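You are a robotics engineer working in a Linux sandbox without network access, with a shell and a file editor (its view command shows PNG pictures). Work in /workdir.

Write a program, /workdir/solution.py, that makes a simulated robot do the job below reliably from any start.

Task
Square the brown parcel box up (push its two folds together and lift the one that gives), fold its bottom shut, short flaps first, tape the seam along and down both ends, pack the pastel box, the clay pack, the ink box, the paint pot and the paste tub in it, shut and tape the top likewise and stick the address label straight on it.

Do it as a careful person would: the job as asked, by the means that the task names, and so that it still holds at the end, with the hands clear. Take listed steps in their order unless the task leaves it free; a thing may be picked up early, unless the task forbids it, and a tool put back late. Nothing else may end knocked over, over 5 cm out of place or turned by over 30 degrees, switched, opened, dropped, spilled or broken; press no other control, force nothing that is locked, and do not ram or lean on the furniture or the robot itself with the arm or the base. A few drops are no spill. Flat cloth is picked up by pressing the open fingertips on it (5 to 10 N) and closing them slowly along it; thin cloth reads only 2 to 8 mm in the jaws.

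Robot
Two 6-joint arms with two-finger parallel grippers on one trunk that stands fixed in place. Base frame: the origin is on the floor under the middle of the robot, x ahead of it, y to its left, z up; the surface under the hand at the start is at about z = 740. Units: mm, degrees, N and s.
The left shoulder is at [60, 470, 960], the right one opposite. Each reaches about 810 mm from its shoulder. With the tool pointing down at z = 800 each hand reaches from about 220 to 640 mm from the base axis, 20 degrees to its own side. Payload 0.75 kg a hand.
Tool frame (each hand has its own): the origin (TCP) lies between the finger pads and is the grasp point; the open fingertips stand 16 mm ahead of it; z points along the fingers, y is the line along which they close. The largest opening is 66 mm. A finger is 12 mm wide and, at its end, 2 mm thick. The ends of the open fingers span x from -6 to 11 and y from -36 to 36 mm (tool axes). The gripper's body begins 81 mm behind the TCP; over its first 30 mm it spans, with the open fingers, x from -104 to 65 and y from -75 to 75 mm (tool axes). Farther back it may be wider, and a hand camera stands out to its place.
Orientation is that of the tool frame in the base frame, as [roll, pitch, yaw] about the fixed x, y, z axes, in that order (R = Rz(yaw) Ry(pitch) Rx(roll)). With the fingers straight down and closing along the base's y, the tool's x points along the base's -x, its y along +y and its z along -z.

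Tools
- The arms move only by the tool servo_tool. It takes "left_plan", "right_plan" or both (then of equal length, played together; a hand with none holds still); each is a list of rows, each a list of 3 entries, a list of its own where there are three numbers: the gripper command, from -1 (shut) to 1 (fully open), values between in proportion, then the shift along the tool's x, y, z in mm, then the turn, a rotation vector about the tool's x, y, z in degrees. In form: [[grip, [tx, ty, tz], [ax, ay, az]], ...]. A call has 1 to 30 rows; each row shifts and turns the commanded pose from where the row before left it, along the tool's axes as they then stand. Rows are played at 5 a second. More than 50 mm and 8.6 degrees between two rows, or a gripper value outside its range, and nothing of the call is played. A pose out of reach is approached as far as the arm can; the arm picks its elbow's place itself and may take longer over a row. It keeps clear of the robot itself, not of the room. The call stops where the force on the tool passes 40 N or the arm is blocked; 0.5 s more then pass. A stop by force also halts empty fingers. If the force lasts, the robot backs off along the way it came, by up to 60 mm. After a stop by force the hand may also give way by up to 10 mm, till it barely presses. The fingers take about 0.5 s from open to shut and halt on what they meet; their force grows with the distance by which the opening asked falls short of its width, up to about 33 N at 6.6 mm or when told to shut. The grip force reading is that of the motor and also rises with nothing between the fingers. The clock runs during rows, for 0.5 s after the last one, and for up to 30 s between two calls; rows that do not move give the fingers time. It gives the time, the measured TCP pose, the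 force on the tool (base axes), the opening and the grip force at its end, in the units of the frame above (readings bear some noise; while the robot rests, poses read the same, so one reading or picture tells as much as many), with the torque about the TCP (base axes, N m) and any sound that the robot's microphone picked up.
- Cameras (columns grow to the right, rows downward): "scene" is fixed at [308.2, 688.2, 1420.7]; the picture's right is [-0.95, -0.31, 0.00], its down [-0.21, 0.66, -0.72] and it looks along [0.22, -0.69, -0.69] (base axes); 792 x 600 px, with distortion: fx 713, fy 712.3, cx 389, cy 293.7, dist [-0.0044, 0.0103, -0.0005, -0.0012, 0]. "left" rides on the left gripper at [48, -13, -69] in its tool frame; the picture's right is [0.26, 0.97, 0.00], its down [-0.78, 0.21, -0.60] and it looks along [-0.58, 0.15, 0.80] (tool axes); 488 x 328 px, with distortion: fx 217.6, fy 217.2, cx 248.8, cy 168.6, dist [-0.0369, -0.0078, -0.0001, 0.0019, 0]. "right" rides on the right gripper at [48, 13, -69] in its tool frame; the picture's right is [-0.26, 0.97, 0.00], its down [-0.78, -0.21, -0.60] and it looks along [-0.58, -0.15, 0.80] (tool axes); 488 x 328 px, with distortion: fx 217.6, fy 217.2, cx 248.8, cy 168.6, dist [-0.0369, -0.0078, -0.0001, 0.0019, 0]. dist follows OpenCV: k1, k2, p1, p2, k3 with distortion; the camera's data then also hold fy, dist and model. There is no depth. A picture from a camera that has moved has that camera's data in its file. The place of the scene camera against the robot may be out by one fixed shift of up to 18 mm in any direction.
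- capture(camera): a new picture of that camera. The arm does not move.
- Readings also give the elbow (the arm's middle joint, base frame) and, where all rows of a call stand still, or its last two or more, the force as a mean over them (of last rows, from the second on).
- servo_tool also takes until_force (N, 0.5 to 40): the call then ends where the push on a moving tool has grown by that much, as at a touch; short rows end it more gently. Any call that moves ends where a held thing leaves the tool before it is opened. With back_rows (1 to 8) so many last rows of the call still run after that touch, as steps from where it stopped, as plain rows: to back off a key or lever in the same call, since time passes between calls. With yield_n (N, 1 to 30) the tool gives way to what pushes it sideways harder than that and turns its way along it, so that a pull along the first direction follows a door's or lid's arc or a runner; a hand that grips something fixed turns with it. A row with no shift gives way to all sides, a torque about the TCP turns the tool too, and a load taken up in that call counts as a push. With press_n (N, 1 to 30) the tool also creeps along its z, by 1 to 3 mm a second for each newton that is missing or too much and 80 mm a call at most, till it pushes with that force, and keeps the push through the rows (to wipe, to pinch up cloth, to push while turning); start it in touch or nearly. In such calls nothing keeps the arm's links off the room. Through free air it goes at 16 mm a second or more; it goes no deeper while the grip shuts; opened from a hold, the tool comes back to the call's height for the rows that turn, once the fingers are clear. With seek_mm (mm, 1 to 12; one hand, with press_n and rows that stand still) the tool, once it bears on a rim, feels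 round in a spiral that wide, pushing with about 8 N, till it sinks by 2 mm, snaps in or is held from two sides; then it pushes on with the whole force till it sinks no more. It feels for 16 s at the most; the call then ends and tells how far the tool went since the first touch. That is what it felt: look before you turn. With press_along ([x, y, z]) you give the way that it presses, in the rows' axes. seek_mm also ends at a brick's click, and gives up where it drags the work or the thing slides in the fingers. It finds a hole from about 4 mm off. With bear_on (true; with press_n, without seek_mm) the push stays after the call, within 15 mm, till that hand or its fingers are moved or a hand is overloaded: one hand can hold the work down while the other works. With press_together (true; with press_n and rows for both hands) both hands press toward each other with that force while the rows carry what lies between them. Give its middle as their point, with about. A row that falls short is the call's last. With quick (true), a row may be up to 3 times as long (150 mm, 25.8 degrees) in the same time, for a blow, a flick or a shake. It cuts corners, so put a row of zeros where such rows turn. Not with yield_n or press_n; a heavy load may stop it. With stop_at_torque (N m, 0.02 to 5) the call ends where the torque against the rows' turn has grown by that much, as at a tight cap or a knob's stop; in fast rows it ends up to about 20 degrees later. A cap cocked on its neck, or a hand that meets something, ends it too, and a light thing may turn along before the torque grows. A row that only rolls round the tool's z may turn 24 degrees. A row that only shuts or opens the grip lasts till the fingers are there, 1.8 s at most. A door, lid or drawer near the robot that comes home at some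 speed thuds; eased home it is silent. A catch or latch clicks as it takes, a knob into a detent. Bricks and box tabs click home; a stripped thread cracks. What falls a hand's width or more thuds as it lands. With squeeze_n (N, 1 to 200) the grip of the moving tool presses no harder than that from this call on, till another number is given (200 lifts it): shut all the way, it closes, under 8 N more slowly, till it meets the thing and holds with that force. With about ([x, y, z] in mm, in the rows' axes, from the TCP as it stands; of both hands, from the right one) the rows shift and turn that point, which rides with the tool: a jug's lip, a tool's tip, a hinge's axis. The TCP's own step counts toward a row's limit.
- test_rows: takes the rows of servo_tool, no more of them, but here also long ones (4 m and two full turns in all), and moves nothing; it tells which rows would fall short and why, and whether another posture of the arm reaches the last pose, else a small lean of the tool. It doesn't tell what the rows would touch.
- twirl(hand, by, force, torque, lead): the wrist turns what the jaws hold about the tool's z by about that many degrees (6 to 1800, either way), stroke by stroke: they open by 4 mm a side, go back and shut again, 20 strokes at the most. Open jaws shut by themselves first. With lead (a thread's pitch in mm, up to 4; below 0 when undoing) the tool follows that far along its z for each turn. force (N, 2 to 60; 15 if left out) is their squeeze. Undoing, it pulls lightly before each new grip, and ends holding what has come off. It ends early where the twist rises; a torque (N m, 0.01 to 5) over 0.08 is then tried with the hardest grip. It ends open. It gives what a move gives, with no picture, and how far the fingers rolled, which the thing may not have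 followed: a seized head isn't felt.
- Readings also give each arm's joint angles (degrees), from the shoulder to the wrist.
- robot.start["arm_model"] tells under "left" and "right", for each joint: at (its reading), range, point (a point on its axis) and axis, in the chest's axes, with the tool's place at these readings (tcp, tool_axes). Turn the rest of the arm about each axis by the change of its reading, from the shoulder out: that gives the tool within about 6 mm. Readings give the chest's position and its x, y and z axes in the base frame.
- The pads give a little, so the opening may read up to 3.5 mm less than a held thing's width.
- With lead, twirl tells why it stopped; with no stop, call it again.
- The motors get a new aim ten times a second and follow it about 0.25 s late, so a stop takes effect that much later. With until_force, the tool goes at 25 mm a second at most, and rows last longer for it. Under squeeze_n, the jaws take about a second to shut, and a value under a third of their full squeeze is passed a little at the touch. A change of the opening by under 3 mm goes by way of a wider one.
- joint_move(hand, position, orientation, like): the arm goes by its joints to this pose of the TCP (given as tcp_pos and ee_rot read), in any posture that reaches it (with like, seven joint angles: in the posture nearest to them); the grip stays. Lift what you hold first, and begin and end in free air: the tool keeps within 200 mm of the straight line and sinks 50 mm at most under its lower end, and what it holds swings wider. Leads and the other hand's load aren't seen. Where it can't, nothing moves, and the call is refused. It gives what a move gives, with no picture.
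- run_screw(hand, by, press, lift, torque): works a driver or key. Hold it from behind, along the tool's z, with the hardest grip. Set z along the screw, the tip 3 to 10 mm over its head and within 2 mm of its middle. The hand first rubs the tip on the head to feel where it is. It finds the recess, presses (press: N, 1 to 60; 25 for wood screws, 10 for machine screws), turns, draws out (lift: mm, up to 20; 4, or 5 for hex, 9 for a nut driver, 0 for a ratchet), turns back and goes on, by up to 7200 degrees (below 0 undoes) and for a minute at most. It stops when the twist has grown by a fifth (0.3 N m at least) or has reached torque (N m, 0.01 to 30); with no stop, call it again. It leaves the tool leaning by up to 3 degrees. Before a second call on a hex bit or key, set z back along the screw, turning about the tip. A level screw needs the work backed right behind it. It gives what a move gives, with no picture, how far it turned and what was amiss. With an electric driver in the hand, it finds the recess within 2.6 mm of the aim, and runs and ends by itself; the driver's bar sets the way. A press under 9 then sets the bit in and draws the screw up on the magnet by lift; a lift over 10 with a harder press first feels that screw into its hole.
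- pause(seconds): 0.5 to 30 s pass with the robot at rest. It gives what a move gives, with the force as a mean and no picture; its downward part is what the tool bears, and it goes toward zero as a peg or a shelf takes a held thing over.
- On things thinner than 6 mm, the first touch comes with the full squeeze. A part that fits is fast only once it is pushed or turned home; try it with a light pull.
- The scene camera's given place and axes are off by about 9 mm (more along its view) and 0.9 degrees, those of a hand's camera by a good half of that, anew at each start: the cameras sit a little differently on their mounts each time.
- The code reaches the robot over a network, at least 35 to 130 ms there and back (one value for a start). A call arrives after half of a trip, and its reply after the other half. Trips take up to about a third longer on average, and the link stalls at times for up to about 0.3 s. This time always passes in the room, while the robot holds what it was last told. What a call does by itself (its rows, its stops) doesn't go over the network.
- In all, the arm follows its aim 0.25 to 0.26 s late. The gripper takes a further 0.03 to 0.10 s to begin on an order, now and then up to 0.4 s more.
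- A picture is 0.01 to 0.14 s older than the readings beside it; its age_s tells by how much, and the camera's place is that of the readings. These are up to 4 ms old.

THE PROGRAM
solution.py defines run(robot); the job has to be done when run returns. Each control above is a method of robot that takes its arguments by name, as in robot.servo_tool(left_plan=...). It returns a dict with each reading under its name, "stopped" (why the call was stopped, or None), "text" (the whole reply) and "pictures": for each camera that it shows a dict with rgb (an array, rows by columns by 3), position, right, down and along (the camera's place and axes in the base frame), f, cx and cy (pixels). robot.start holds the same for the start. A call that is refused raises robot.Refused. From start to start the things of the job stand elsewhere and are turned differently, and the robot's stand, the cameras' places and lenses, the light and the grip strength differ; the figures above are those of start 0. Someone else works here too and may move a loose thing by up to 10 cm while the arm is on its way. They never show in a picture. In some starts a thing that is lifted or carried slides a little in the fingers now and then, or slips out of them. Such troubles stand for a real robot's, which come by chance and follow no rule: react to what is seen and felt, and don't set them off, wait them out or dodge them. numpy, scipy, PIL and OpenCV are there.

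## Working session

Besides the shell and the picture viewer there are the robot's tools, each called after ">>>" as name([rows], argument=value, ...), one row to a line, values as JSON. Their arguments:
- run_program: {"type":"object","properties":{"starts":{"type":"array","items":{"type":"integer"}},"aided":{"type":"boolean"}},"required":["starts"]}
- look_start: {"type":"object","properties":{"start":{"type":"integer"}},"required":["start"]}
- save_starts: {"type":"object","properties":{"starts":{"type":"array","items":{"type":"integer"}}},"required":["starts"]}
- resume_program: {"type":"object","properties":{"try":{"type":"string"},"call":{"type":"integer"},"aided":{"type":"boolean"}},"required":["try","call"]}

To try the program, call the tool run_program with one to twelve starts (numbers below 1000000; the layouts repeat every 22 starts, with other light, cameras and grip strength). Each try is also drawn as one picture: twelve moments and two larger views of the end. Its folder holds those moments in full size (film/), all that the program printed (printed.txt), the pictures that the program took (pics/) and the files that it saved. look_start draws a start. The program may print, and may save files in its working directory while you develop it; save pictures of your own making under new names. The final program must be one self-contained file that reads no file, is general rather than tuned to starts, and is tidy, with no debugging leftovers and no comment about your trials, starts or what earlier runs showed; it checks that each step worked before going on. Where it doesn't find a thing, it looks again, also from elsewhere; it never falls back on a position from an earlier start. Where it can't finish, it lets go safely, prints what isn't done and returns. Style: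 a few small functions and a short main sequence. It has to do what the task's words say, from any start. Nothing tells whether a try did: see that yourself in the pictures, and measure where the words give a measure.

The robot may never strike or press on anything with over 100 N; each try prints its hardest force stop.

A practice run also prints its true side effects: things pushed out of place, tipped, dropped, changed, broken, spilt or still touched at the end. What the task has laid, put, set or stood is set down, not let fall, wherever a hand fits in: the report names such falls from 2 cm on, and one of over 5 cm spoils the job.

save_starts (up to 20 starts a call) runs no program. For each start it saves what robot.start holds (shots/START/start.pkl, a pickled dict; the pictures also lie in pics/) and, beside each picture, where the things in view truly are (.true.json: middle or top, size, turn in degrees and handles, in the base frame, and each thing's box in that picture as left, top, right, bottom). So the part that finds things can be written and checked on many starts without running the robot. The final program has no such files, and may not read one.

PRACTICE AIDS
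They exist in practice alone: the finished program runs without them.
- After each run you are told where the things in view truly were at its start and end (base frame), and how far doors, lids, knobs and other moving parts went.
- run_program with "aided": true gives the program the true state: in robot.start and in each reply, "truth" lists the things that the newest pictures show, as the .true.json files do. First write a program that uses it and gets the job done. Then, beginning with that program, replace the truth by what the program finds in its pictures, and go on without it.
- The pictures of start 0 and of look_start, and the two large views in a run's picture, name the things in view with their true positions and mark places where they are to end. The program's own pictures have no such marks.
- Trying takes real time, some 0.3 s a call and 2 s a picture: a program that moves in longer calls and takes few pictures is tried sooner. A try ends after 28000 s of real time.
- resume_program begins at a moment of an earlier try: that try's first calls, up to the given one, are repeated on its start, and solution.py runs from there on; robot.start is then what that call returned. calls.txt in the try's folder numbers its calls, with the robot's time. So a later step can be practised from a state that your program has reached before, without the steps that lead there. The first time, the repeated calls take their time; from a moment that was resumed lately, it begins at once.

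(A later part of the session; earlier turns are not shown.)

```bash
cd /workdir; cat src/b_vision.py src/c_models.py
```

```text
# ---------------------------------------------------------------- seeing

def ramp(value, low, high):
    return np.clip((value - low) / (high - low), 0, 1)


# How much a pixel is of a colour, from log(red / green), log(green / blue) and its relative brightness.
COLOURS = {
    "purple": lambda a, b, light: ramp(b, -.1, -.35) * ramp(a, 0, .15),
    "green": lambda a, b, light: ramp(a, -.15, -.45) * ramp(b, .12, .3),
    "red": lambda a, b, light: ramp(a - b, .1, .5) * ramp(a, .35, .6) * ramp(b, -.3, -.1),
    "yellow": lambda a, b, light: ramp(b - a, .3, .6) * ramp(a, -.05, .1),
    "orange": lambda a, b, light: ramp(b, .5, .8) * ramp(a, .25, .4),
    "white": lambda a, b, light: ramp(a + b, .65, .4) * ramp(light, .5, .9),
    "black": lambda a, b, light: ramp(light, .42, .2),
}


def fingers(p, R, width, length=1):
    """The two fingers as wedges, length times 36 mm back from their tips."""
    tips = np.array([(x, y, FINGERTIP) for x in (7.5, -2) for y in (.4, 2.2)])
    roots = np.array([(x, y, -20) for x in (16, -12.3) for y in (2.7, 14.7)])
    wedge = np.vstack([tips, tips + length * (roots - tips)]) + width / 2 * Y
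    return [p + wedge * (1, side, 1) @ R.T for side in (-1, 1)]


class View:
    """One undistorted picture, with the camera's place and maps of its edges."""

    def __init__(self, picture, camera):
        self.camera = camera
        self.f, self.c = vec(picture["f"], picture["fy"]), vec(picture["cx"], picture["cy"])
        K = np.array([[self.f[0], 0, self.c[0]], [0, self.f[1], self.c[1]], [0, 0, 1]])
        self.rgb = cv2.undistort(np.asarray(picture["rgb"]), K, vec(*picture["dist"]))
        self.eye = vec(*picture["position"])
        self.R = np.array([picture["right"], picture["down"], picture["along"]], float).T
        self.fix = np.zeros(6)      # shift and turn from the camera's given place to its true one
        self.log = np.log(self.rgb.astype(np.float32) + 8)
        self.covered = np.ones(self.rgb.shape[:2], np.uint8)
        self.covered[4:-4, 4:-4] = 0
        self.maps = {}

    def local(self, points, fix=None):
        fix = self.fix if fix is None else fix
        return (points - self.eye - fix[:3]) @ turn(fix[3:]) @ self.R

    def pixels(self, local):
        return local[..., :2] / np.maximum(local[..., 2:], 5) * self.f + self.c

    def ground(self, pixel, z):
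        ray = turn(self.fix[3:]) @ self.R @ np.append((pixel - self.c) / self.f, 1)
        eye = self.eye + self.fix[:3]
        return eye + ray * (z - eye[2]) / min(ray[2], -.05)

    def cover(self, pixels):
        hull = cv2.convexHull(np.clip(pixels, -3000, 3000).astype(np.int32))
        cv2.fillConvexPoly(self.covered, hull, 1)
        cv2.polylines(self.covered, [hull], True, 1, 10)

    def blobs(self, colour, z, centre, within):
        """Where the largest patches of a colour lie, if they are at height z."""
        patches = ((self.mask(colour) > .5) & (self.covered == 0)).astype(np.uint8)
        _, _, stats, middles = cv2.connectedComponentsWithStats(cv2.morphologyEx(patches, cv2.MORPH_CLOSE, np.ones((5, 5))))
        spots = [self.ground(middles[k], z)[:2] for k in 1 + np.argsort(-stats[1:, 4]) if stats[k, 4] > 100]
        return [spot for spot in spots if np.hypot(*(spot - centre[:2])) < within][:3]

    def colours(self, points):
        """Logarithms of red, green and blue at these points; not a number where they are hidden."""
        at = cell(self.covered, self.pixels(self.local(np.array(points))))
        return np.where(self.covered[at][:, None], np.nan, cv2.blur(self.log, (3, 3))[at])

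    def mask(self, colour):
        red, green, blue = cv2.split(cv2.GaussianBlur(self.log, (0, 0), .8))
        light = np.exp(np.maximum(red, np.maximum(green, blue)))
        return COLOURS[colour](red - green, green - blue, light / float(np.percentile(light[::4, ::4], 85))).astype(np.float32)

    def edges(self, colour):
        """Edge strength every 15 degrees: of a colour's border, or with no colour of any step or dark line."""
        if colour not in self.maps:
            grey, blind = cv2.transform(self.log, np.ones((1, 3)) / 3), self.covered > 0
            image = self.mask(colour) if colour else cv2.transform(self.log, np.array([[1 / 3] * 3, [2, 0, -2], [3, -3, 0]]))
            slopes = [cv2.Sobel(cv2.GaussianBlur(image, (0, 0), .7), -1, *way, scale=.33) for way in ((1, 0), (0, 1))]
            bends = [cv2.Sobel(cv2.GaussianBlur(grey, (0, 0), .7), -1, *way, scale=.8) for way in ((2, 0), (1, 1), (0, 2))]
            maps = []
            for angle in range(0, 180, 15):
                c, s = cos(angle), sin(angle)
                line = np.zeros((11, 11), np.float32)
                line[tuple(np.rint(5 + np.outer((s, c), np.arange(-5, 6) / max(abs(s), abs(c)))).astype(int))] = 1 / 11
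                edge = cv2.filter2D(cv2.addWeighted(slopes[0], -s, slopes[1], c, 0), -1, line)
                if not colour:
                    valley = cv2.filter2D(s * s * bends[0] - 2 * s * c * bends[1] + c * c * bends[2], -1, line)
                    edge = np.maximum(np.sqrt(cv2.transform(edge * edge, np.ones((1, 3)))), valley)
                maps.append(edge)
            if colour:
                maps, half = [np.maximum(side * edge, 0) for side in (1, -1) for edge in maps], .35
            else:
                maps, half = [np.maximum(edge - .6 * maps[k - 6], 0) for k, edge in enumerate(maps)], .09
                robot = (self.mask("black") > .1) & (self.log[..., 0] - self.log[..., 2] < .35)
                robot = cv2.morphologyEx(robot.astype(np.uint8), cv2.MORPH_OPEN, np.ones((9, 9)))
                blind |= cv2.dilate(robot, np.ones((9, 9))) > 0
            self.maps[colour] = np.array([edge / (edge + half) * ~blind for edge in maps]), blind
        return self.maps[colour]


# A model gives convex groups of points for some numbers; their outlines are what is matched.
Model = namedtuple("Model", "groups colour chance good")
Match = namedtuple("Match", "x cov score quality seen")


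def outline(view, groups, fix):
    """Weights that cut the visible outlines into short pieces: pieces = weights @ all points."""
    points, rows, first = view.local(np.vstack(groups), fix), [], 0
    pick = np.eye(len(points))
    for group in groups:
        own = np.arange(first, first + len(group))
        first += len(group)
        ring = own if len(own) <= 4 else own[cv2.convexHull(view.pixels(points[own]).astype(np.float32),
                                                            returnPoints=False).ravel()]
        for i, j in zip(ring, np.roll(ring, -1)[:len(ring) - (len(ring) == 2)]):
            size = .06 * np.linalg.norm(points[i] + points[j]) / 2
            cuts = np.linspace(0, 1, 1 + max(1, round(np.linalg.norm(points[i] - points[j]) / size)))[:, None]
            cuts = pick[i] * (1 - cuts) + pick[j] * cuts
            rows += zip(cuts, cuts[1:])
    weights = np.array(rows)
    middles = weights.mean(1) @ points
    keep = middles[:, 2] > 25
    for quad in (view.local(group, fix) for group in groups if len(group) == 4):
        a, b = quad[1] - quad[0], quad[3] - quad[0]
        axes = np.linalg.inv([a, b, unit(np.cross(a, b))])
        eye, ends = -quad[0] @ axes, (middles - quad[0]) @ axes
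        behind = ends[:, 2] * np.sign(eye[2]) < -2.5
        through = eye + (ends - eye) * (abs(eye[2]) / (abs(eye[2]) + np.abs(ends[:, 2:])))
        keep &= ~(behind & (np.abs(through[:, :2] - .5) < .505).all(1))
    return weights[keep]


def linearise(view, model, x, weights):
    """The pieces in the camera's axes, and how they move with the model's and the camera's numbers."""
    def pieces(x):
        return weights @ view.local(np.vstack(model.groups(*x[:-6])), x[-6:])
    base = pieces(x)
    return base, np.array([pieces(x + .05 * e) - base for e in np.eye(len(x))]) / .05


def directions(view, pieces, maps):
    along = np.diff(view.pixels(pieces), axis=1)[:, 0] + 1e-9
    bins = np.rint(np.degrees(np.arctan2(along[:, 1], along[:, 0])) / 15).astype(int) % len(maps)
    return bins, along[:, ::-1] * (-1, 1) / np.linalg.norm(along, axis=1)[:, None]


def cell(image, pixels):
    rows, columns = image.shape[-2:]
    pixels = np.rint(pixels).astype(np.int32)
    return np.clip(pixels[..., 1], 0, rows - 1), np.clip(pixels[..., 0], 0, columns - 1)


def polish(view, model, x, mean, cov):
    """Draw the outline onto the nearest edges, weighed against what was known before."""
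    maps, blind = view.edges(model.colour)
    known = np.linalg.inv(cov)
    for round_, radius in enumerate((8, 6, 4, 3, 2, 2)):
        if round_ % 3 == 0:
            weights = outline(view, model.groups(*x[:-6]), x[-6:])
            if len(weights) < 4:
                return Match(x, cov, -1, 0, 0)
        pieces, slopes = linearise(view, model, x, weights)
        bins, normals = directions(view, pieces, maps)
        middles, steps = view.pixels(pieces.mean(1)), np.arange(-radius, radius + .1, .5)
        J = ((view.pixels(pieces.mean(1) + .05 * slopes.mean(2)) - middles) * normals).sum(2).T / .05
        probe = middles[:, None] + steps[:, None] * normals[:, None]
        strength = map_coordinates(maps, [bins[:, None] + 0 * steps, probe[..., 1], probe[..., 0]], order=1)
        pull = strength ** 4 * np.exp(-1.5 * (steps / radius) ** 2) + 1e-9
        pull *= np.abs(steps - steps[pull.argmax(1), None]) <= 1.5
        offset, seen = pull @ steps / pull.sum(1), ~blind[cell(blind, middles)]
        trust = seen * ramp(strength.max(1), .15, .55) ** 2 / (1 + (2.5 * offset / radius) ** 2) / max(1.5, radius / 2) ** 2
        information = known + J.T * trust @ J
        x = x + np.linalg.solve(information, J.T @ (trust * offset) + known @ (mean - x))
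    on_edge = strength[seen][:, np.abs(steps) <= 1].max(1)
    score = (on_edge - model.chance).sum() - .1 * (x - mean) @ known @ (x - mean)
    return Match(x, np.linalg.inv(information), score, on_edge.sum() / max(seen.sum(), 1), seen.sum())


def match(view, model, means, cov):
    """The best fit of a model near any of the means (its own numbers, then the camera's six)."""
    maps, blind = view.edges(model.colour)
    wide = np.array([((cv2.blur(cv2.dilate(edge, np.ones((5, 5))), (5, 5)) - model.chance) * ~blind)[::2, ::2] for edge in maps])
    draws = np.random.default_rng(0).normal(size=(2000, len(cov))) * np.linspace(0, 1, 2000)[:, None] ** .2
    steps, starts = draws @ np.linalg.cholesky(cov).T, []
    for mean in means:
        weights = outline(view, model.groups(*mean[:-6]), mean[-6:])
        pieces, slopes = linearise(view, model, mean, weights[::1 + len(weights) // 110])
        middles = np.concatenate([view.pixels(pieces.mean(1) + np.tensordot(some, slopes.mean(2), 1)).astype(np.float32)
                                  for some in np.split(steps, 50)])
        scores = wide[(directions(view, pieces, maps)[0], *cell(wide, middles / 2))].sum(1) - .1 * (draws ** 2).sum(1)
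        for _ in range(4 if len(pieces) else 0):
            best = scores.argmax()
            starts.append((scores[best] * len(weights) / len(pieces), mean + steps[best], mean))
            scores[np.abs(middles[:, ::5] - middles[best, ::5]).mean((1, 2)) < 3] = -np.inf
    starts = sorted(starts, key=lambda start: -start[0])[:5]
    fits = [(polish(view, model, x, mean, cov), mean) for _, x, mean in starts]
    return max(fits, key=lambda fit: fit[0].score, default=(Match(means[0], cov, -1, 0, 0), means[0]))


# What is learnt about each arm (joint offsets, shift of its foot, shift and turn of its camera) and the scene camera.
ARM_DOUBT = (.5, .7, .7, 2, 2, 2, 7, 7, 7, 3, 3, 3, .35, .35, .35)
SLOTS = {"left": slice(0, 15), "right": slice(15, 30), "scene": slice(30, 36)}
PLAY = np.diag(vec(1, 1, 1, .25, .25, .25) ** 2)


class Eyes:
    """Finds things in pictures, and learns from each find where the arms and cameras truly are."""

    def __init__(self, arms):
        self.arms = arms
        self.state, self.cov = np.zeros(36), np.diag(vec(*ARM_DOUBT, *ARM_DOUBT, 12, 12, 12, .6, .6, .6) ** 2)
        for hand in HANDS:
            p = vec(420, -SIDE[hand] * 120, 850)
            link = np.zeros((3, 36))
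            link[:, SLOTS[hand]][:, :9] = np.hstack([jacobian(hand, inverse(hand, p, DOWN), p)[:3], np.eye(3)])
            self.cov = np.linalg.inv(np.linalg.inv(self.cov) + link.T @ link / 5 ** 2)

    def snap(self, camera, cover=True):
        view = View(self.arms.robot.capture(camera=camera)["pictures"][camera], camera)
        link = np.eye(6)
        if camera in HANDS:
            p, R = self.arms.read(camera)
            link = np.hstack([jacobian(camera, inverse(camera, p, R), view.eye), np.eye(6, 3), block_diag(R, R)])
            mount = block_diag(R, R) @ self.state[SLOTS[camera]][9:]
            for finger in fingers(p, R, self.arms.width(camera), 2.1) if cover else ():
                view.cover(view.pixels(view.local(finger, mount)))
        view.link = np.zeros((6, 36))
        view.link[:, SLOTS[camera]] = link
        view.fix, view.play = view.link @ self.state[:36], PLAY
        return view

    def learn_mount(self, hand):
        """Where the camera sits on the hand, from where it shows the open fingers."""
        view = self.snap(hand, cover=False)
        view.link[:, SLOTS[hand]][:, :9] = 0
        view.play = PLAY / 100
        shape = fingers(*self.arms.read(hand), self.arms.width(hand))
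        return self.fit(view, Model(lambda: shape, "black", .2, .36), [()], ()) is not None

    def believe(self, state, cov):
        self.state, self.cov = state.copy(), cov
        for hand, arm in self.arms.arm.items():
            arm.offsets, arm.shift = np.split(state[SLOTS[hand]][:9].copy(), [6])

    def forget(self, doubt=()):
        """Drop the thing last followed, and make room for another with this doubt."""
        self.state = np.append(self.state[:36], np.zeros(len(doubt)))
        self.cov = block_diag(self.cov[:36, :36], *np.square(doubt))

    def fit(self, view, model, guesses=None, doubt=None, least=12):
        """Find a model near one of the guesses, or with none the thing last found. Gives its numbers or None."""
        if guesses is not None:
            self.forget(doubt)
        count = len(self.state) - 36
        link = np.roll(block_diag(view.link, np.eye(count)), count, axis=0)
        cov = link @ self.cov @ link.T + block_diag(np.zeros((count, count)), view.play)
        means = [np.append(guess, view.link @ self.state[:36]) for guess in ([self.state[36:]] if guesses is None else guesses)]
        if not means:
            return None
        found, mean = match(view, model, means, cov)
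        self.last = found
        if found.quality < model.good or found.seen < least:
            return None
        gain = self.cov @ link.T @ np.linalg.inv(cov)
        self.state[36:] = mean[:-6]
        self.believe(self.state + gain @ (found.x - mean), self.cov - gain @ (cov - found.cov) @ gain.T)
        view.fix = found.x[-6:]
        return self.state[36:].copy()

    def locate(self, views, model, guesses, doubt, agree=2, least=12):
        """Find a model in at least so many of the views. Gives its numbers or None."""
        state, cov = self.state, self.cov
        for first in views[:len(views) - agree + 1]:
            if self.fit(first, model, guesses(first) if callable(guesses) else guesses, doubt, least) is not None:
                if 1 + sum(self.fit(view, model) is not None for view in views if view is not first) >= agree:
                    return self.state[36:].copy()
            self.believe(state, cov)
        return None


# ---------------------------------------------------------------- the things

def cuboid(length, width, low, high, x=0, y=0):
    return np.array([(x + i * length / 2, y + j * width / 2, z) for i in (-1, 1) for j in (-1, 1) for z in (low, high)])


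def drum(diameter, low, high, x=0, y=0):
    return np.array([(x + diameter / 2 * cos(a), y + diameter / 2 * sin(a), z)
                     for a in range(0, 360, 24) for z in (low, high)])


def on_table(*groups):
    return lambda *pose: Place(*pose).carry(groups)


def flat_lines(short=123, long=126, hinge=42, long_hinge=46, left=111, crease=-50, right=-270, rise=0):
    """Edges and creases of the flat box, from the middle of its lower long wall."""
    lines = [((-long, left, 6), (long, left, 6)), ((-long, right, 9), (long, right, 9)),
             ((-long, crease, 12 + rise), (long, crease, 12 + rise))]
    lines += [((side * x, left, 7), (side * x, crease, 12 + rise)) for side in (-1, 1) for x in (short, hinge)]
    return lines + [((side * x, crease, 12 + rise), (side * x, right, 11)) for side in (-1, 1) for x in (long, long_hinge)]


FLAT_BOX = Model(on_table(*flat_lines()), None, .25, .38)

ON_END = np.array([-Z, X, -Y]).T    # turns the lying box so that its bottom flaps point up


def tube(angle, low=-126, high=126):
    """Walls and creases of the box about its middle, its walls meeting at this angle."""
    corners = [(i * 111.7 + k * 81.7 * cos(angle), k * 81.7 * sin(angle)) for i, k in ((1, 1), (-1, 1), (-1, -1), (1, -1))]
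    groups = []
    for a, b, end in zip(corners, corners[1:] + corners[:1], (126, 122.5) * 2):
        groups.append([(*a, max(low, -end)), (*b, max(low, -end)), (*b, min(high, end)), (*a, min(high, end))])
        groups += [[(*a, z), (*b, z)] for z in (80 - end, end - 80) if low + 10 < z < high - 10]
    return [np.array(group) for group in groups]


def lying_middle(angle):
    return vec(0, -81.7 * cos(angle), 1.7 + 81.7 * sin(angle))


def lying(x, y, yaw, angle):
    return Place(x, y, yaw).carry([group @ ON_END + lying_middle(angle) for group in tube(angle)])


def standing(x, y, yaw, angle):
    return Place(x, y, yaw).carry([group + 126 * Z for group in tube(angle)])


def lid(z, *seams):
    """The shut flaps, and lines along them."""
    return [cuboid(226, 166, z, z)[[0, 2, 6, 4]], *([(-113, v, z), (113, v, z)] for v in seams)]


BOTTOM, TOP = 176, 95       # heights of the shut flaps: standing on its open top, and shut all round
LYING_BOX = Model(lying, None, .25, .38)
STANDING_BOX = Model(standing, None, .25, .38)
UPTURNED_BOX = Model(on_table(*(126 * Z - group for group in tube(90, -48)), *lid(BOTTOM, -24, 24)), None, .25, .38)
OPEN_BOX = Model(on_table(*(group + 48 * Z for group in tube(90, -48))), None, .25, .38)
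PARCEL = Model(on_table(*(group + 48 * Z for group in tube(90, -48, 46)), *lid(TOP, -24, 24)), None, .25, .38)

TRAY = 6    # height of the tray's floor
Good = namedtuple("Good", "name size model symmetry depth spot tool")


def good(name, colour, size, lid, depth, spot, tool):
    """Depth of the grip, spot in the box, and the tool's heading and pitch there."""
    shape = drum(size[0], TRAY + size[2] - lid, TRAY + size[2]) if lid else cuboid(*size[:2], TRAY, TRAY + size[2])
    symmetry = 15 if lid else 90 if size[0] == size[1] else 180
    return Good(name, size, Model(on_table(shape), colour, .2, .33), symmetry, depth, spot, tool)


GOODS = (good("pastel box", "purple", (100, 52, 22), 0, 12, (-16, -13), (133, 20)),
         good("clay pack", "green", (85, 40, 28), 0, 14, (59, 31), (-137, 28)),
         good("ink box", "black", (42, 42, 55), 0, 16, (73, -44), (136, 36)),
         good("paint pot", "red", (40, 40, 46), 12, 16, (-74, 47), (-46, 36)),
         good("paste tub", "yellow", (46, 46, 36), 12, 14, (-74, -43), (44, 33)))

LABEL = Model(on_table(cuboid(114, 76, 75, 75.2)), "white", .2, .45)
GUN = Model(on_table(drum(72, 55.8, 56, 37, 10.3), cuboid(127, 20.5, 16.5, 41.5, -87.5, -17)), "red", .2, .45)
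```

```bash
cd /workdir; cat src/d_look.py src/e_box.py
```

```text
# ---------------------------------------------------------------- looking

class Worker(Arms):
    """The arms, the eyes and what is known of the job."""

    def __init__(self, robot):
        super().__init__(robot)
        self.box = self.angle = self.gun = self.put_down = None
        self.views = []

    def note(self, *what):
        pass


def park(hand):
    return To(vec(320, -SIDE[hand] * 330, 1040), DOWN, OPEN)


def viewpoint(hand, eye, target, top):
    """The way point that puts the camera at eye, aimed at the target, with about this heading at the picture's top."""
    side = SIDE[hand]
    camera = frame(vec(-.58, -.15 * side, .8), x=vec(-.26 * side, .97, 0))
    for roll in sorted(range(-180, 180, 10), key=abs):
        R = frame(target - eye, y=-vec(cos(top), sin(top), 0)) @ Rz(roll) @ Rx(-10) @ camera.T
        p = eye - R @ vec(48, 13 * side, -69)
        if margin(hand, p, R) > 12:
            return To(p, R, OPEN)
    raise Trouble(f"the {hand} camera cannot look at {np.round(target)}")


def look(bot, target, **spots):
    """Pictures of the target from spots given as x, y, z from it and the heading at the picture's top."""
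    bot.go(**{hand: viewpoint(hand, target + spot[:3], target, spot[3]) for hand, spot in spots.items()})
    bot.rest()
    return [bot.eyes.snap(hand) for hand in spots]


def find(bot, name, model, guesses, doubt, target, rounds, agree=2):
    """Look from one round of spots after the other, and ever wider, until enough pictures agree on where the thing is."""
    bot.views = []
    for spots in rounds:
        wide = bot.views and not callable(guesses)
        bot.views = look(bot, target, **spots) + bot.views
        found = bot.eyes.locate(bot.views, model, guesses, doubt, agree)
        if found is None and wide:
            found = bot.eyes.locate(bot.views, model, around(guesses), doubt, agree + 1)
        if found is not None:
            return found
    raise Trouble(f"I cannot find the {name}")


def around(guesses):
    """Guesses for a thing that has been pushed away from where it was."""
    steps = [(x, y, yaw) for x in range(-90, 91, 45) for y in range(-90, 91, 45) for yaw in (-12, 0, 12)]
    return [(*np.add(guess[:3], step), *guess[3:]) for guess in guesses[len(guesses) // 2:][:1] for step in steps]


def both(x, y, z, top):
    """A spot for the left camera and its mirror image for the right one."""
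    return {"left": (x, y, z, top), "right": (x, -y, z, -top)}


FROM_ABOVE = (both(-30, 150, 330, -20), both(-110, 190, 290, -90), both(30, 140, 290, -50))
FROM_BESIDE = (both(-70, 220, 240, -70), both(10, 210, 260, -90), both(-120, 170, 260, -55))


def find_flat_box(bot, target):
    guesses = [(target[0], target[1] + y, yaw) for y in (20, 110) for yaw in range(-42, 43, 12)]
    bot.box = Place(*find(bot, "flat box", FLAT_BOX, guesses, (35, 35, 5), target, FROM_ABOVE))


def find_tube(bot, model, angles):
    """Look again for the opened box, which should lie or stand about where it was left."""
    target, rounds = (bot.box(0, -60, 40), FROM_ABOVE) if model is LYING_BOX else (bot.box(0, 0, 160), FROM_BESIDE)
    guesses = [(*bot.box.pose, angle) for angle in angles]
    *pose, bot.angle = find(bot, "opened box", model, guesses, (16, 16, 5, 4), target, rounds)
    bot.box = Place(*pose)


def find_box(bot, model, height):
    """Look again for the squared box."""
    bot.box = Place(*find(bot, "box", model, [bot.box.pose], (16, 16, 5), bot.box(0, 0, height - 30), FROM_BESIDE))


def find_gun(bot):
    target = vec(500, -400, 770) if bot.gun is None else bot.gun(0, 0, 30)
    rounds = [{"right": spot} for spot in ((-40, 0, 290, 0), (-100, 60, 300, -30), (-20, -60, 280, 40))]

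    def guesses(view):
        return [(*(hub - Rz(yaw)[:2, :2] @ (37, 10)), yaw)
                for hub in view.blobs("red", TABLE + 56, target, 230) for yaw in range(-45, 46, 15)]
    bot.gun = Place(*find(bot, "tape gun", GUN, guesses, (10, 10, 6), target, rounds, 1))


def survey(bot):
    """find the box and the tape gun"""
    unlearnt = [hand for hand in HANDS if not bot.eyes.learn_mount(hand)]
    bot.go(left=park("left"), right=park("right"))
    find_gun(bot)
    target = vec(455, -100, TABLE)
    views = []
    for spots in FROM_ABOVE[1:]:
        views += look(bot, target, **spots)
        unlearnt = [hand for hand in unlearnt if not bot.eyes.learn_mount(hand)]
    find_flat_box(bot, target)
    for view in views:
        bot.eyes.fit(view, FLAT_BOX)
    bot.box = Place(*bot.eyes.state[36:])


# ---------------------------------------------------------------- opening the box

def corner(p, R, grip=None, push=None, side=1):
    """The way point that puts a corner of the shut fingertips at p."""
    return tip(p - 6 * side * R[:, 0], R, grip, push)


def make_room(bot):
    """slide the flat box to where both hands can work on it"""
    gun = bot.gun.pose
    goal = vec(465, np.clip(gun[1] + 385, -25, max(5, bot.box.pose[1]) + 10), -np.clip((505 - gun[0]) / 5, 0, 15))

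    def fingertips(place, z, push=NONE):
        return {"left": tip(place(-60, 80, z), place.lean(-12, 18, 50), SHUT, push),
                "right": tip(place(-20, -200, z), place.lean(0, -8, 90), SHUT, push)}
    for _ in range(3):
        box = bot.box
        if box.near(goal, 13, 5):
            return
        bot.go(**fingertips(box, 130))
        bot.move(**fingertips(box, 25))
        bot.move(step=8, **fingertips(box, 3, -6 * Z))
        path = [fingertips(Place(*pose), 3, -6 * Z) for pose in np.linspace(box.pose, goal, 5)[1:]]
        bot.move(step=10, swing=3, **together(*path))
        for _ in range(2):
            bot.move(step=6, **{hand: To(bot.aim(hand).p + (path[-1][hand].p - bot.pose(hand)[0]) * (.7, .7, 0)) for hand in HANDS})
        bot.move(step=10, **{hand: To(bot.pose(hand)[0] + 25 * Z, push=NONE) for hand in HANDS})
        bot.move(**fingertips(Place(*goal), 130))
        find_flat_box(bot, Place(*goal)(0, -80, 0))
    if not bot.box.near(goal, 30, 10):
        raise Trouble("the flat box does not slide")


def crack_open(bot):
    """Push the two folds together and lift the right one, which is the one that gives."""
    box, u = bot.box, -8
    left, right = box.lean(0, 10, 90), box.lean(0, -24, 90)
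    bot.go(left=tip(box(u, 130, 130), left, SHUT), right=corner(box(u, -290, 130), right, SHUT))
    bot.move(left=tip(box(u, 127, 20), left), right=corner(box(u, -290, 20), right))
    bot.settle(*HANDS)
    bot.move(step=4, left=tip(box(u, 127, -8), left), right=corner(box(u, -290, -4), right))
    low = box.local(bot.fingertip("right") + 6 * right[:, 0])[2] + 2.5
    bot.move(right=corner(box(u, -290, low + 2), right))
    bot.move(step=3, right=corner(box(u, -275, low), right))
    bot.settle("right")
    for angle, force in ((2, 7), (6, 11), (11, 10), (18, 6), (28, 3), (40, 1.5), (52, 1), (62, 1)):
        fold = box(u, -115 - 160 * cos(angle), low + 160 * (sin(angle) - sin(2)))
        bot.move(step=6, right=corner(fold, right, push=force * box.v), left=To(push=(1 - force) * box.v - force / 2 * Z))
    bot.move(step=12, right=[corner(box(u, -248, 113), right, push=NONE), corner(box(u, -290, 120), right)], left=To(push=NONE))
    bot.move(left=tip(box(u, 150, 150), left), right=corner(box(u, -290, 200), right))


def bend_over(bot):
    """Pin the lower wall by its flap and swing the other walls past upright, to break the creases in."""
    box, u = bot.box, -8
    steep, left, right = box.R @ Rz(-22) @ Ry(-36) @ DOWN, box.R @ Rz(-22) @ Ry(-48) @ DOWN, box.lean(0, -24, 90)

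    def wall(angle, force=0):
        v, z = (-115 - 160 * cos(angle), 160 * sin(angle) - 17) if angle <= 80 else (
            -110 - 140 * cos(angle) - 3.4 * sin(angle), 3.4 + 140 * sin(angle) - 3.4 * cos(angle))
        return corner(box(u, v, z), right, push=force * box.v, side=-1)
    bot.go(left=corner(box(-150, -30, 180), steep, SHUT), right=corner(box(u, -290, 160), right, SHUT, side=-1))
    bot.move(left=corner(box(-152, -55, 18), steep), right=corner(box(u, -282, 20), right, side=-1))
    bot.settle(*HANDS)
    bot.move(step=6, left=[corner(box(-135, -58, 11), left), corner(box(-115, -60, 9), left), corner(box(-113, -60, -6), left, push=-3 * Z)])
    bot.move(step=6, right=wall(13, 4))
    bot.move(step=10, right=[wall(*at) for at in ((25, 3), (40, 2), (60, 1.5), (80, 1), (100, 1), (112, 1), (124, 1))])
    bot.move(step=15, right=[wall(95), wall(60)])
    bot.move(step=20, right=corner(box(u, -260, 220), right, side=-1),
             left=[corner(box(-116, -60, 15), left, push=NONE), corner(box(-160, -40, 60), left), corner(box(-165, 20, 220), steep)])


def flap_grip(middle, Q, angle, hand, bend, grip=None, back=0):
    """A hand's grip on its long bottom flap, the box turned by Q from lying and the hand tilted outward by bend."""
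    side = SIDE[hand]
    along, z = (-80, X) if hand == "left" else (0, Rz(10) @ X)
    hinge = middle + Q @ vec(-46, -side * 80 * cos(angle), side * (80 * sin(angle) + 1.7))
    T = Q @ Ry(side * bend)
    return To(hinge + T @ (vec(-54, along, 0) - back * z), T @ frame(z, y=-Z), grip)


def pinch_flap(bot, hand):
    bot.grip(hand, SHUT)
    if not 1.2 < bot.width(hand) < 8:
        raise Trouble(f"the {hand} hand missed the flap")


def stand_up(bot):
    """Lift the lying box by its upper bottom flap and stand it on its top flaps."""
    box, angle = bot.box, bot.angle
    middle, place = box(*lying_middle(angle)), Place(425, -50, 0)

    def hold(middle, Q=box.R, bend=20, **how):
        return flap_grip(middle, Q, angle, "right", bend, **how)
    bot.go(left=park("left"), right=hold(middle + 50 * Z, grip=OPEN, back=55))
    bot.move(right=hold(middle - 20 * Z, back=55))
    bot.move(step=12, right=hold(middle - 18 * Z))
    bot.move(step=5, right=hold(middle - 8 * Z))
    pinch_flap(bot, "right")
    bot.move(right=hold(middle + vec(-10, 0, 50)))
    swing = rotvec(box.R.T @ ON_END)
    bot.move(swing=4, right=[hold(place(*at), box.R @ turn(swing * share))
                             for share, at in ((1 / 3, (35, -10, 185)), (2 / 3, (15, -10, 190)), (1, (5, 0, 160)))])
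    bot.move(step=5, right=hold(place(0, 0, 118), ON_END, 4))
    bot.grip("right", .6)
    bot.move(right=hold(place(0, 0, 126), ON_END, 4, back=80))
    bot.box = Place(410, -42, 0)


def shear(bot):
    """Take the box by both long bottom flaps, shear it well past square and set it down at the work place."""
    def hold(place, z, angle, hands=HANDS, **how):
        return {hand: flap_grip(place(0, 0, z), place.R @ ON_END, angle, hand, 6, **how) for hand in hands}
    box, angle, air = bot.box, bot.angle, Place(400, -20, 0)
    bot.go(**hold(box, 126, angle, grip=.6, back=90))
    bot.settle(*HANDS)
    bot.move(step=12, **hold(box, 121, angle))
    for hand in HANDS:
        pinch_flap(bot, hand)
    bot.move(step=15, **hold(box, 150, angle))
    path = [hold(air, 150, at) for at in (*np.linspace(angle, 148, 7), *np.linspace(148, 92, 6))]
    bot.move(step=15, **together(*path))
    bot.grip("left", .6)
    bot.move(left=[hold(air, 150, 92, back=75)["left"], To(vec(320, 200, 1050))])
    bot.box = Place(412, -55, -38)
    bot.move(swing=4, **hold(bot.box, 146, 90, ["right"]))
    bot.move(step=8, **hold(bot.box, 116, 90, ["right"]))
    bot.grip("right", .6)
    bot.move(**hold(bot.box, 146, 90, ["right"], back=60))


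def open_box(bot):
    """square the box up"""
    for _ in range(3):
        crack_open(bot)
        find_tube(bot, LYING_BOX, (3, 13, 25))
        if bot.angle > 7:
            break
    else:
        raise Trouble("neither fold gives")


def open_box2(bot):
    """square the box up"""
    for _ in range(3):
        bend_over(bot)
        find_tube(bot, LYING_BOX, (15, 35, 48, 58, 68))
        if bot.angle > 40:
            break
    else:
        raise Trouble("the box falls flat again")


def stand(bot):
    """stand the box on end"""
    stand_up(bot)
    find_tube(bot, STANDING_BOX, (60, 70, 80))


def square(bot):
    """shear"""
    shear(bot)
    find_tube(bot, STANDING_BOX, (75, 85))
```

```bash
cd /workdir; cat src/f_tape.py
```

```text
# ---------------------------------------------------------------- folding the flaps

def on_flap(half, hinge, angle, r, off):
    """Distance from the box's middle, and height, of a point on the outer face of a flap folded in by angle."""
    return half - r * sin(angle) + (3.4 + off) * cos(angle), hinge + r * cos(angle) + (3.4 + off) * sin(angle) - 7


def fold_short_flaps(bot, top):
    """Crease both short flaps well past level; the left hand stays on the near one."""
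    box = bot.box
    left, right = box.lean(-49, -8, -12), box.lean(22, -22, 90)

    def flaps(angle, force=0, r=56, off=0):
        u, z = on_flap(110, top - 8, angle, r, off)
        return {"left": tip(box(-u, -8, z), left, SHUT, force * box.R @ vec(cos(angle), .045, -sin(angle))),
                "right": tip(box(u, 4, z), right, SHUT, force * box.R @ vec(-cos(angle), -.045, -sin(angle)))}
    bot.go(left=tip(box(-160, -10, top + 131), left, SHUT), right=tip(box(138, 0, top + 106), right, SHUT))
    bot.move(**flaps(0, off=18))
    bot.move(step=8, **together(flaps(0), *(flaps(angle, 3.5) for angle in (12, 35, 60, 85, 112 if top == BOTTOM else 106))))
    bot.move(right=[flaps(85, 2)["right"], flaps(60)["right"], tip(box(60, -12, top + 71), right)], left=flaps(103, 3.5, 46)["left"])


def fold_long_flaps(bot, top):
    """Fold the long flaps over the short ones, and end with the left fingers holding them down astride the seam."""
    box, hinge = bot.box, top - 4
    astride, left, right = box.lean(0, -3, 90), box.lean(-25, 15, 0), box.lean(15, -35, 90)

    def held_flap(angle, back=0, grip=None, push=None):
        T, z = box.R @ Rx(angle), vec(sin(68), 0, -cos(68))
        return To(box(-91, 80, hinge - 5) + T @ (vec(0, 1.7, 54) - back * z), T @ frame(z, x=-Z), grip, push)

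    def right_flap(angle, force=0, u=10, off=0):
        v, z = on_flap(80, hinge, angle, 58, off)
        return tip(box(u, -v, z), right, SHUT, force * box.R @ vec(0, cos(angle), -sin(angle)))

    def outer_pad(v, z, u=-40, push=None):
        return tip(box(u, v, z) - 25 * np.sign(left[:, 1] @ box.v) * left[:, 1], left, .5, push)

    def left_flap(angle, force=0, off=0):
        return outer_pad(*on_flap(80, hinge, angle, 58, off), push=force * box.R @ vec(0, -cos(angle), -sin(angle)))
    bot.move(right=tip(box(16, -12, hinge + 60), astride, OPEN))
    bot.settle("right")
    bot.move(step=8, right=[tip(box(u, -12, hinge + z), astride, push=-force * Z)
                            for u, z, force in ((15, 35, 0), (8, 15, 2), (4, -8, 3), (1, -28, 5))])
    start = bot.aim("left").p
    bot.move(left=[To(start + box.R @ vec(-45, 0, 45), push=NONE), To(start + box.R @ vec(-135, 0, 115))])
    bot.move(left=held_flap(0, 70, .6))
    bot.move(left=held_flap(0))
    pinch_flap(bot, "left")
    bot.move(swing=4, left=[held_flap(0, push=-5 * Z), *(held_flap(angle, push=-7 * Z - 2 * box.v) for angle in (25, 58))])
    bot.move(right=To(box(0, -12, hinge - 2), grip=-.9, push=NONE))
    bot.move(right=[To(), tip(box(0, -15, hinge + 15), astride), tip(box(10, -20, hinge + 105), astride)])
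    bot.move(left=held_flap(62, push=-9 * Z), right=[tip(box(10, -110, hinge + 105), right, SHUT), right_flap(0, off=18)])
    stages = ((0, 0), (12, 4), (35, 4.5), (60, 4.5), (80, 4.5))
    bot.move(step=8, right=[*(right_flap(*stage) for stage in stages), right_flap(92, 8, 30)],
             left=[To(push=-9 * Z - .7 * force * cos(angle) * box.v) for angle, force in stages])
    bot.move(left=held_flap(52, push=NONE))
    bot.grip("left", -.5)
    bot.move(left=[held_flap(42, 50), To(box(-150, 60, hinge + 120)), outer_pad(75, hinge + 100, -50), left_flap(30, off=15)])
    bot.move(step=8, left=[left_flap(*stage) for stage in ((35, 0), (55, 3), (75, 4.5), (92, 6))])
    bot.move(left=tip(box(-40, 0, hinge - 4), box.lean(-25, 0, 0), push=-10 * Z))
    bot.move(right=[tip(box(50, -60, hinge + 70), right, push=NONE), tip(box(60, -130, hinge + 130), right)])


def find_seam(bot, top):
    """The left camera looks along the seam that its fingers hold shut."""
    found = bot.eyes.fit(bot.eyes.snap("left"), Model(on_table(*lid(top, 0)), None, .25, .3), [bot.box.pose], (8, 8, 3))
    if found is None:
        raise Trouble("the long flaps do not meet")
    bot.box = Place(*found)


# ---------------------------------------------------------------- taping

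def gun_axes(swing):
    """The gun's axes in the tool's, its nose swung down between the fingers by so much."""
    return np.array([[cos(swing), 0, sin(swing)], [0, -1, 0], [sin(swing), 0, -cos(swing)]])


ROLLER = vec(206, -29, 12)      # from the grip on the gun's handle to its roller


def gun_handle(gun):
    """Where the lying gun is gripped, and at which heading: its own, as far as the wrist can turn."""
    p = gun(-46, -17, 0)
    return Place(*p[:2], min(gun.yaw, heading(p - SHOULDER["right"]) - 9))


def take_gun(bot):
    """Lift the lying gun by its handle, so that it comes to hang with its roller down."""
    for _ in range(3):
        find_gun(bot)
        handle = gun_handle(bot.gun)
        bot.go(right=To(handle(-25, 0, 195), handle.R @ gun_axes(15), OPEN))
        bot.move(right=To(handle(-15, 0, 135), handle.R @ gun_axes(-5)))
        bot.settle("right")
        found = bot.eyes.fit(bot.eyes.snap("right"), GUN, [bot.gun.pose], (5, 5, 2.5), 8)
        if found is None:
            continue
        bot.gun = Place(*found)
        handle = gun_handle(bot.gun)
        bot.move(step=12, right=[To(handle(-5, 0, 85), handle.R @ gun_axes(5)), To(handle(0, 0, 24))])
        bot.settle("right")
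        bot.grip("right", SHUT)
        if 17 < bot.width("right") < 27:
            break
        bot.grip("right", OPEN)
        bot.move(right=To(handle(-20, 0, 185)))
    else:
        raise Trouble("I cannot get hold of the tape gun")
    bot.put_down = return_gun
    bot.move(step=15, squeeze=14, right=[To(handle(120 - 120 * cos(a), 0, 24 + 200 * sin(a))) for a in (15, 30, 45, 60, 70)])
    bot.move(squeeze=200, right=[To(), To(), To(handle(30, 0, 280)), To(R=handle.R @ gun_axes(25))])


def return_gun(bot):
    handle = gun_handle(bot.gun)
    bot.go(right=To(handle(12, 0, 264), handle.R @ gun_axes(15)))
    bot.move(right=To(handle(22, 0, 159)))
    bot.arm["right"].hold()
    bot.move(step=10, right=[To(handle(192 - 200 * cos(a), 0, 27 + 200 * sin(a))) for a in (30, 20, 10, 0)])
    bot.grip("right", OPEN)
    bot.put_down = None
    bot.move(right=[To(handle(-23, 0, 90)), To(handle(-38, 0, 225))])


class Roller:
    """The gun in the right hand, steered by its roller: u along the seam, z over the flaps, and its backward lean."""

    def __init__(self, bot, top):
        self.bot, self.top, self.lead = bot, top, NONE
        self.sits(47, 0, 0)

    def sits(self, swing, along, aside):
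        self.seat, self.axes, self.arm = vec(swing, along, aside), gun_axes(swing), ROLLER + (along, 0, aside)
        self.bot.arm["right"].hold(self.axes @ self.arm, 2.2, self.axes @ vec(90, 10, 0))

    def at(self):
        p, R = self.bot.pose("right")
        return self.bot.box.local(p + R @ self.axes @ self.arm) - self.top * Z

    def to(self, u, z, lean, push=NONE, v=0):
        box = self.bot.box
        R = box.R @ Ry(-lean) @ ON_END
        return To(box(*self.lead + (u, v, self.top + z)) - R @ self.arm, R @ self.axes, None, box.R @ push)

    def roll(self, u, z, lean, push=NONE, step=6, **left):
        """Go on under a push, which takes the place of u or z, and make up for the lag across it."""
        free = push == 0
        goal, self.lead = np.where(free, (u, 0, z), self.at()), self.lead * free
        self.bot.move(step=step, swing=3, right=self.to(goal[0], goal[2], lean, push), **left)
        self.lead = np.clip(self.lead + (goal - self.at()) * free * (.3, .6, .6), -20, 20)


def hold_of_gun(bot, roller):
    """Measure how the gun sits in the fingers, from the tape on its roller."""
    p, R = bot.pose("right")

    def tape(swing, along, aside):
        span = np.vstack([drum(28, -24, 24), cuboid(1, 1, -24, 24, -50, 55)]) + ROLLER + (along, 0, aside)
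        return [p + span @ (R @ gun_axes(swing)).T]
    found = bot.eyes.fit(bot.eyes.snap("left"), Model(tape, "orange", .2, .3), [roller.seat], (5, 7, 4), 5)
    if found is None:
        raise Trouble("I cannot see the tape on the gun's roller")
    roller.sits(*found)


def up_the_far_end(bot, roller):
    """Stick the tape's end low on the far wall and roll up over the edge; tells whether tape came off the roll."""
    roller.roll(140, -46, -6, step=15)
    roller.roll(125, -46, -6)
    roller.roll(116, -46, -6, left=To(push=2 * bot.box.u - 12 * Z))
    roller.lead, bot.heard = roller.lead - 4 * Y, ""
    for z in (-46, -46, -34, -22, -12, -3):
        roller.roll(0, z, -6, -3.5 * X, step=4)
    drawn = "rip" in bot.heard
    bot.move(step=4, right=[roller.to(103, 0, -6), roller.to(103, 24, -6)])
    roller.lead = vec(0, 2, 0)
    bot.move(step=4, right=roller.to(101, 10, -6), left=To(push=-12 * Z))
    return drawn


def along_the_seam(bot, roller):
    """Roll along the seam and off the near edge, the left hand stepping aside half way. Gives the roller's height."""
    box, top = bot.box, roller.top
    roller.lead = vec(0, 4, 0)
    for u, lean in ((101, -6), (84, -3), (62, 1), (42, 3)):
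        roller.roll(u, 0, lean, -7 * Z)
    aside = box.lean(-10, 40, -100)
    bot.move(left=[To(box(-60, 0, top + 54), push=NONE), tip(box(-30, 50, top + 39), aside, 0)])
    bot.move(step=10, left=[tip(box(-30, 48, top + 8), aside), tip(box(-30, 48, top + 3), aside, push=-10 * Z)])
    for u in (10, -20, -50, -78, -98):
        roller.roll(u, 0, 8, -7 * Z)
    level = roller.at()[2]
    bot.move(step=4, right=[roller.to(-112, level, 10, -6 * Z), roller.to(-126, level - 4, 12, -2 * Z)])
    return level


def down_the_near_end(bot, roller, level):
    """Lean the gun back and roll down the near wall."""
    roller.lead = NONE
    bot.move(step=5, swing=4, right=[roller.to(-134, level - 8, 16), roller.to(-135, level - 12, 50)])
    for _ in range(2):
        roller.roll(-135, level - 24, 56)
    roller.roll(-122, level - 24, 56, left=To(push=-10 * Z - 2 * bot.box.u))
    for z in (24, 24, 35, 45):
        roller.roll(0, level - z, 56, 3.5 * X, step=4)


def cut_off(bot, roller, level):
    """Tip the blade into the tape and take the gun away; tells whether the tape snapped."""
    bot.heard = ""
    for lean in (50, 44, 38, 32, 26):
        roller.roll(0, level - 45, lean, 3 * X)
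        if "snap" in bot.heard:
            break
    roller.lead = NONE
    bot.move(step=8, right=[roller.to(-148, level - 45, lean), roller.to(-175, -25, 26)], left=To(push=-10 * Z))
    bot.move(right=[roller.to(-180, 45, 5, v=-30), roller.to(0, 70, 0, v=-150)],
             left=[To(bot.box(-30, 70, roller.top + 40), push=NONE), To(vec(330, 280, 1000))])
    return "snap" in bot.heard


def run_tape(bot, top):
    """One strip up the far end, along the seam and down the near end; tells whether it sounded like one piece."""
    roller = Roller(bot, top)
    bot.go(right=roller.to(170, 70, -8, v=-50))
    for _ in range(2):
        roller.roll(140, 24, 0, step=30)
        hold_of_gun(bot, roller)
    drawn = up_the_far_end(bot, roller)
    level = along_the_seam(bot, roller)
    down_the_near_end(bot, roller, level)
    unbroken = "snap" not in bot.heard
    return cut_off(bot, roller, level) and drawn and unbroken


def tape_shows(bot, top):
    """Whether the last pictures show tape all along the seam and on the near wall: it is yellower than the card beside it."""
    def yellower(view, u, z):
        _, green, blue = view.colours([bot.box(u, v, z) for v in (-52, -9, 9, 52)]).T
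        return (green - blue)[1:3].min() - (green - blue)[::3].min()
    spots = [(u, top) for u in range(-100, 101, 20)] + [(-114, top - 20)]
    shows = np.fmax.reduce([[yellower(view, *spot) for spot in spots] for view in bot.views])
    bot.note("tape", np.round(shows, 2) * 100)
    return not (shows < .15).any()


def hold_seam(bot, top):
    """Put the left fingers back astride the seam."""
    box, R = bot.box, bot.box.lean(-25, 0, 0)
    bot.go(left=tip(box(-50, 0, top + 90), R, .5))
    bot.move(step=10, left=[tip(box(-40, 0, top + 5), R), tip(box(-40, 0, top - 6), R, push=-10 * Z)])


def tape_seam(bot, top, model):
    find_seam(bot, top)
    for tries_left in (2, 1, 0):
        take_gun(bot)
        sounded_right = run_tape(bot, top)
        return_gun(bot)
        find_box(bot, model, top)
        if tape_shows(bot, top) and sounded_right:
            return
        if tries_left:
            hold_seam(bot, top)
    raise Trouble("the tape does not stick from end to end")


def fold_bottom(bot):
    """fold the bottom shut"""
    fold_short_flaps(bot, BOTTOM)
    fold_long_flaps(bot, BOTTOM)


def tape_bottom(bot):
    """tape the bottom"""
    tape_seam(bot, BOTTOM, UPTURNED_BOX)


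def fold_top(bot):
    """fold the top shut"""
    fold_short_flaps(bot, TOP)
    fold_long_flaps(bot, TOP)


def tape_top(bot):
    """tape the top"""
    tape_seam(bot, TOP, PARCEL)
```

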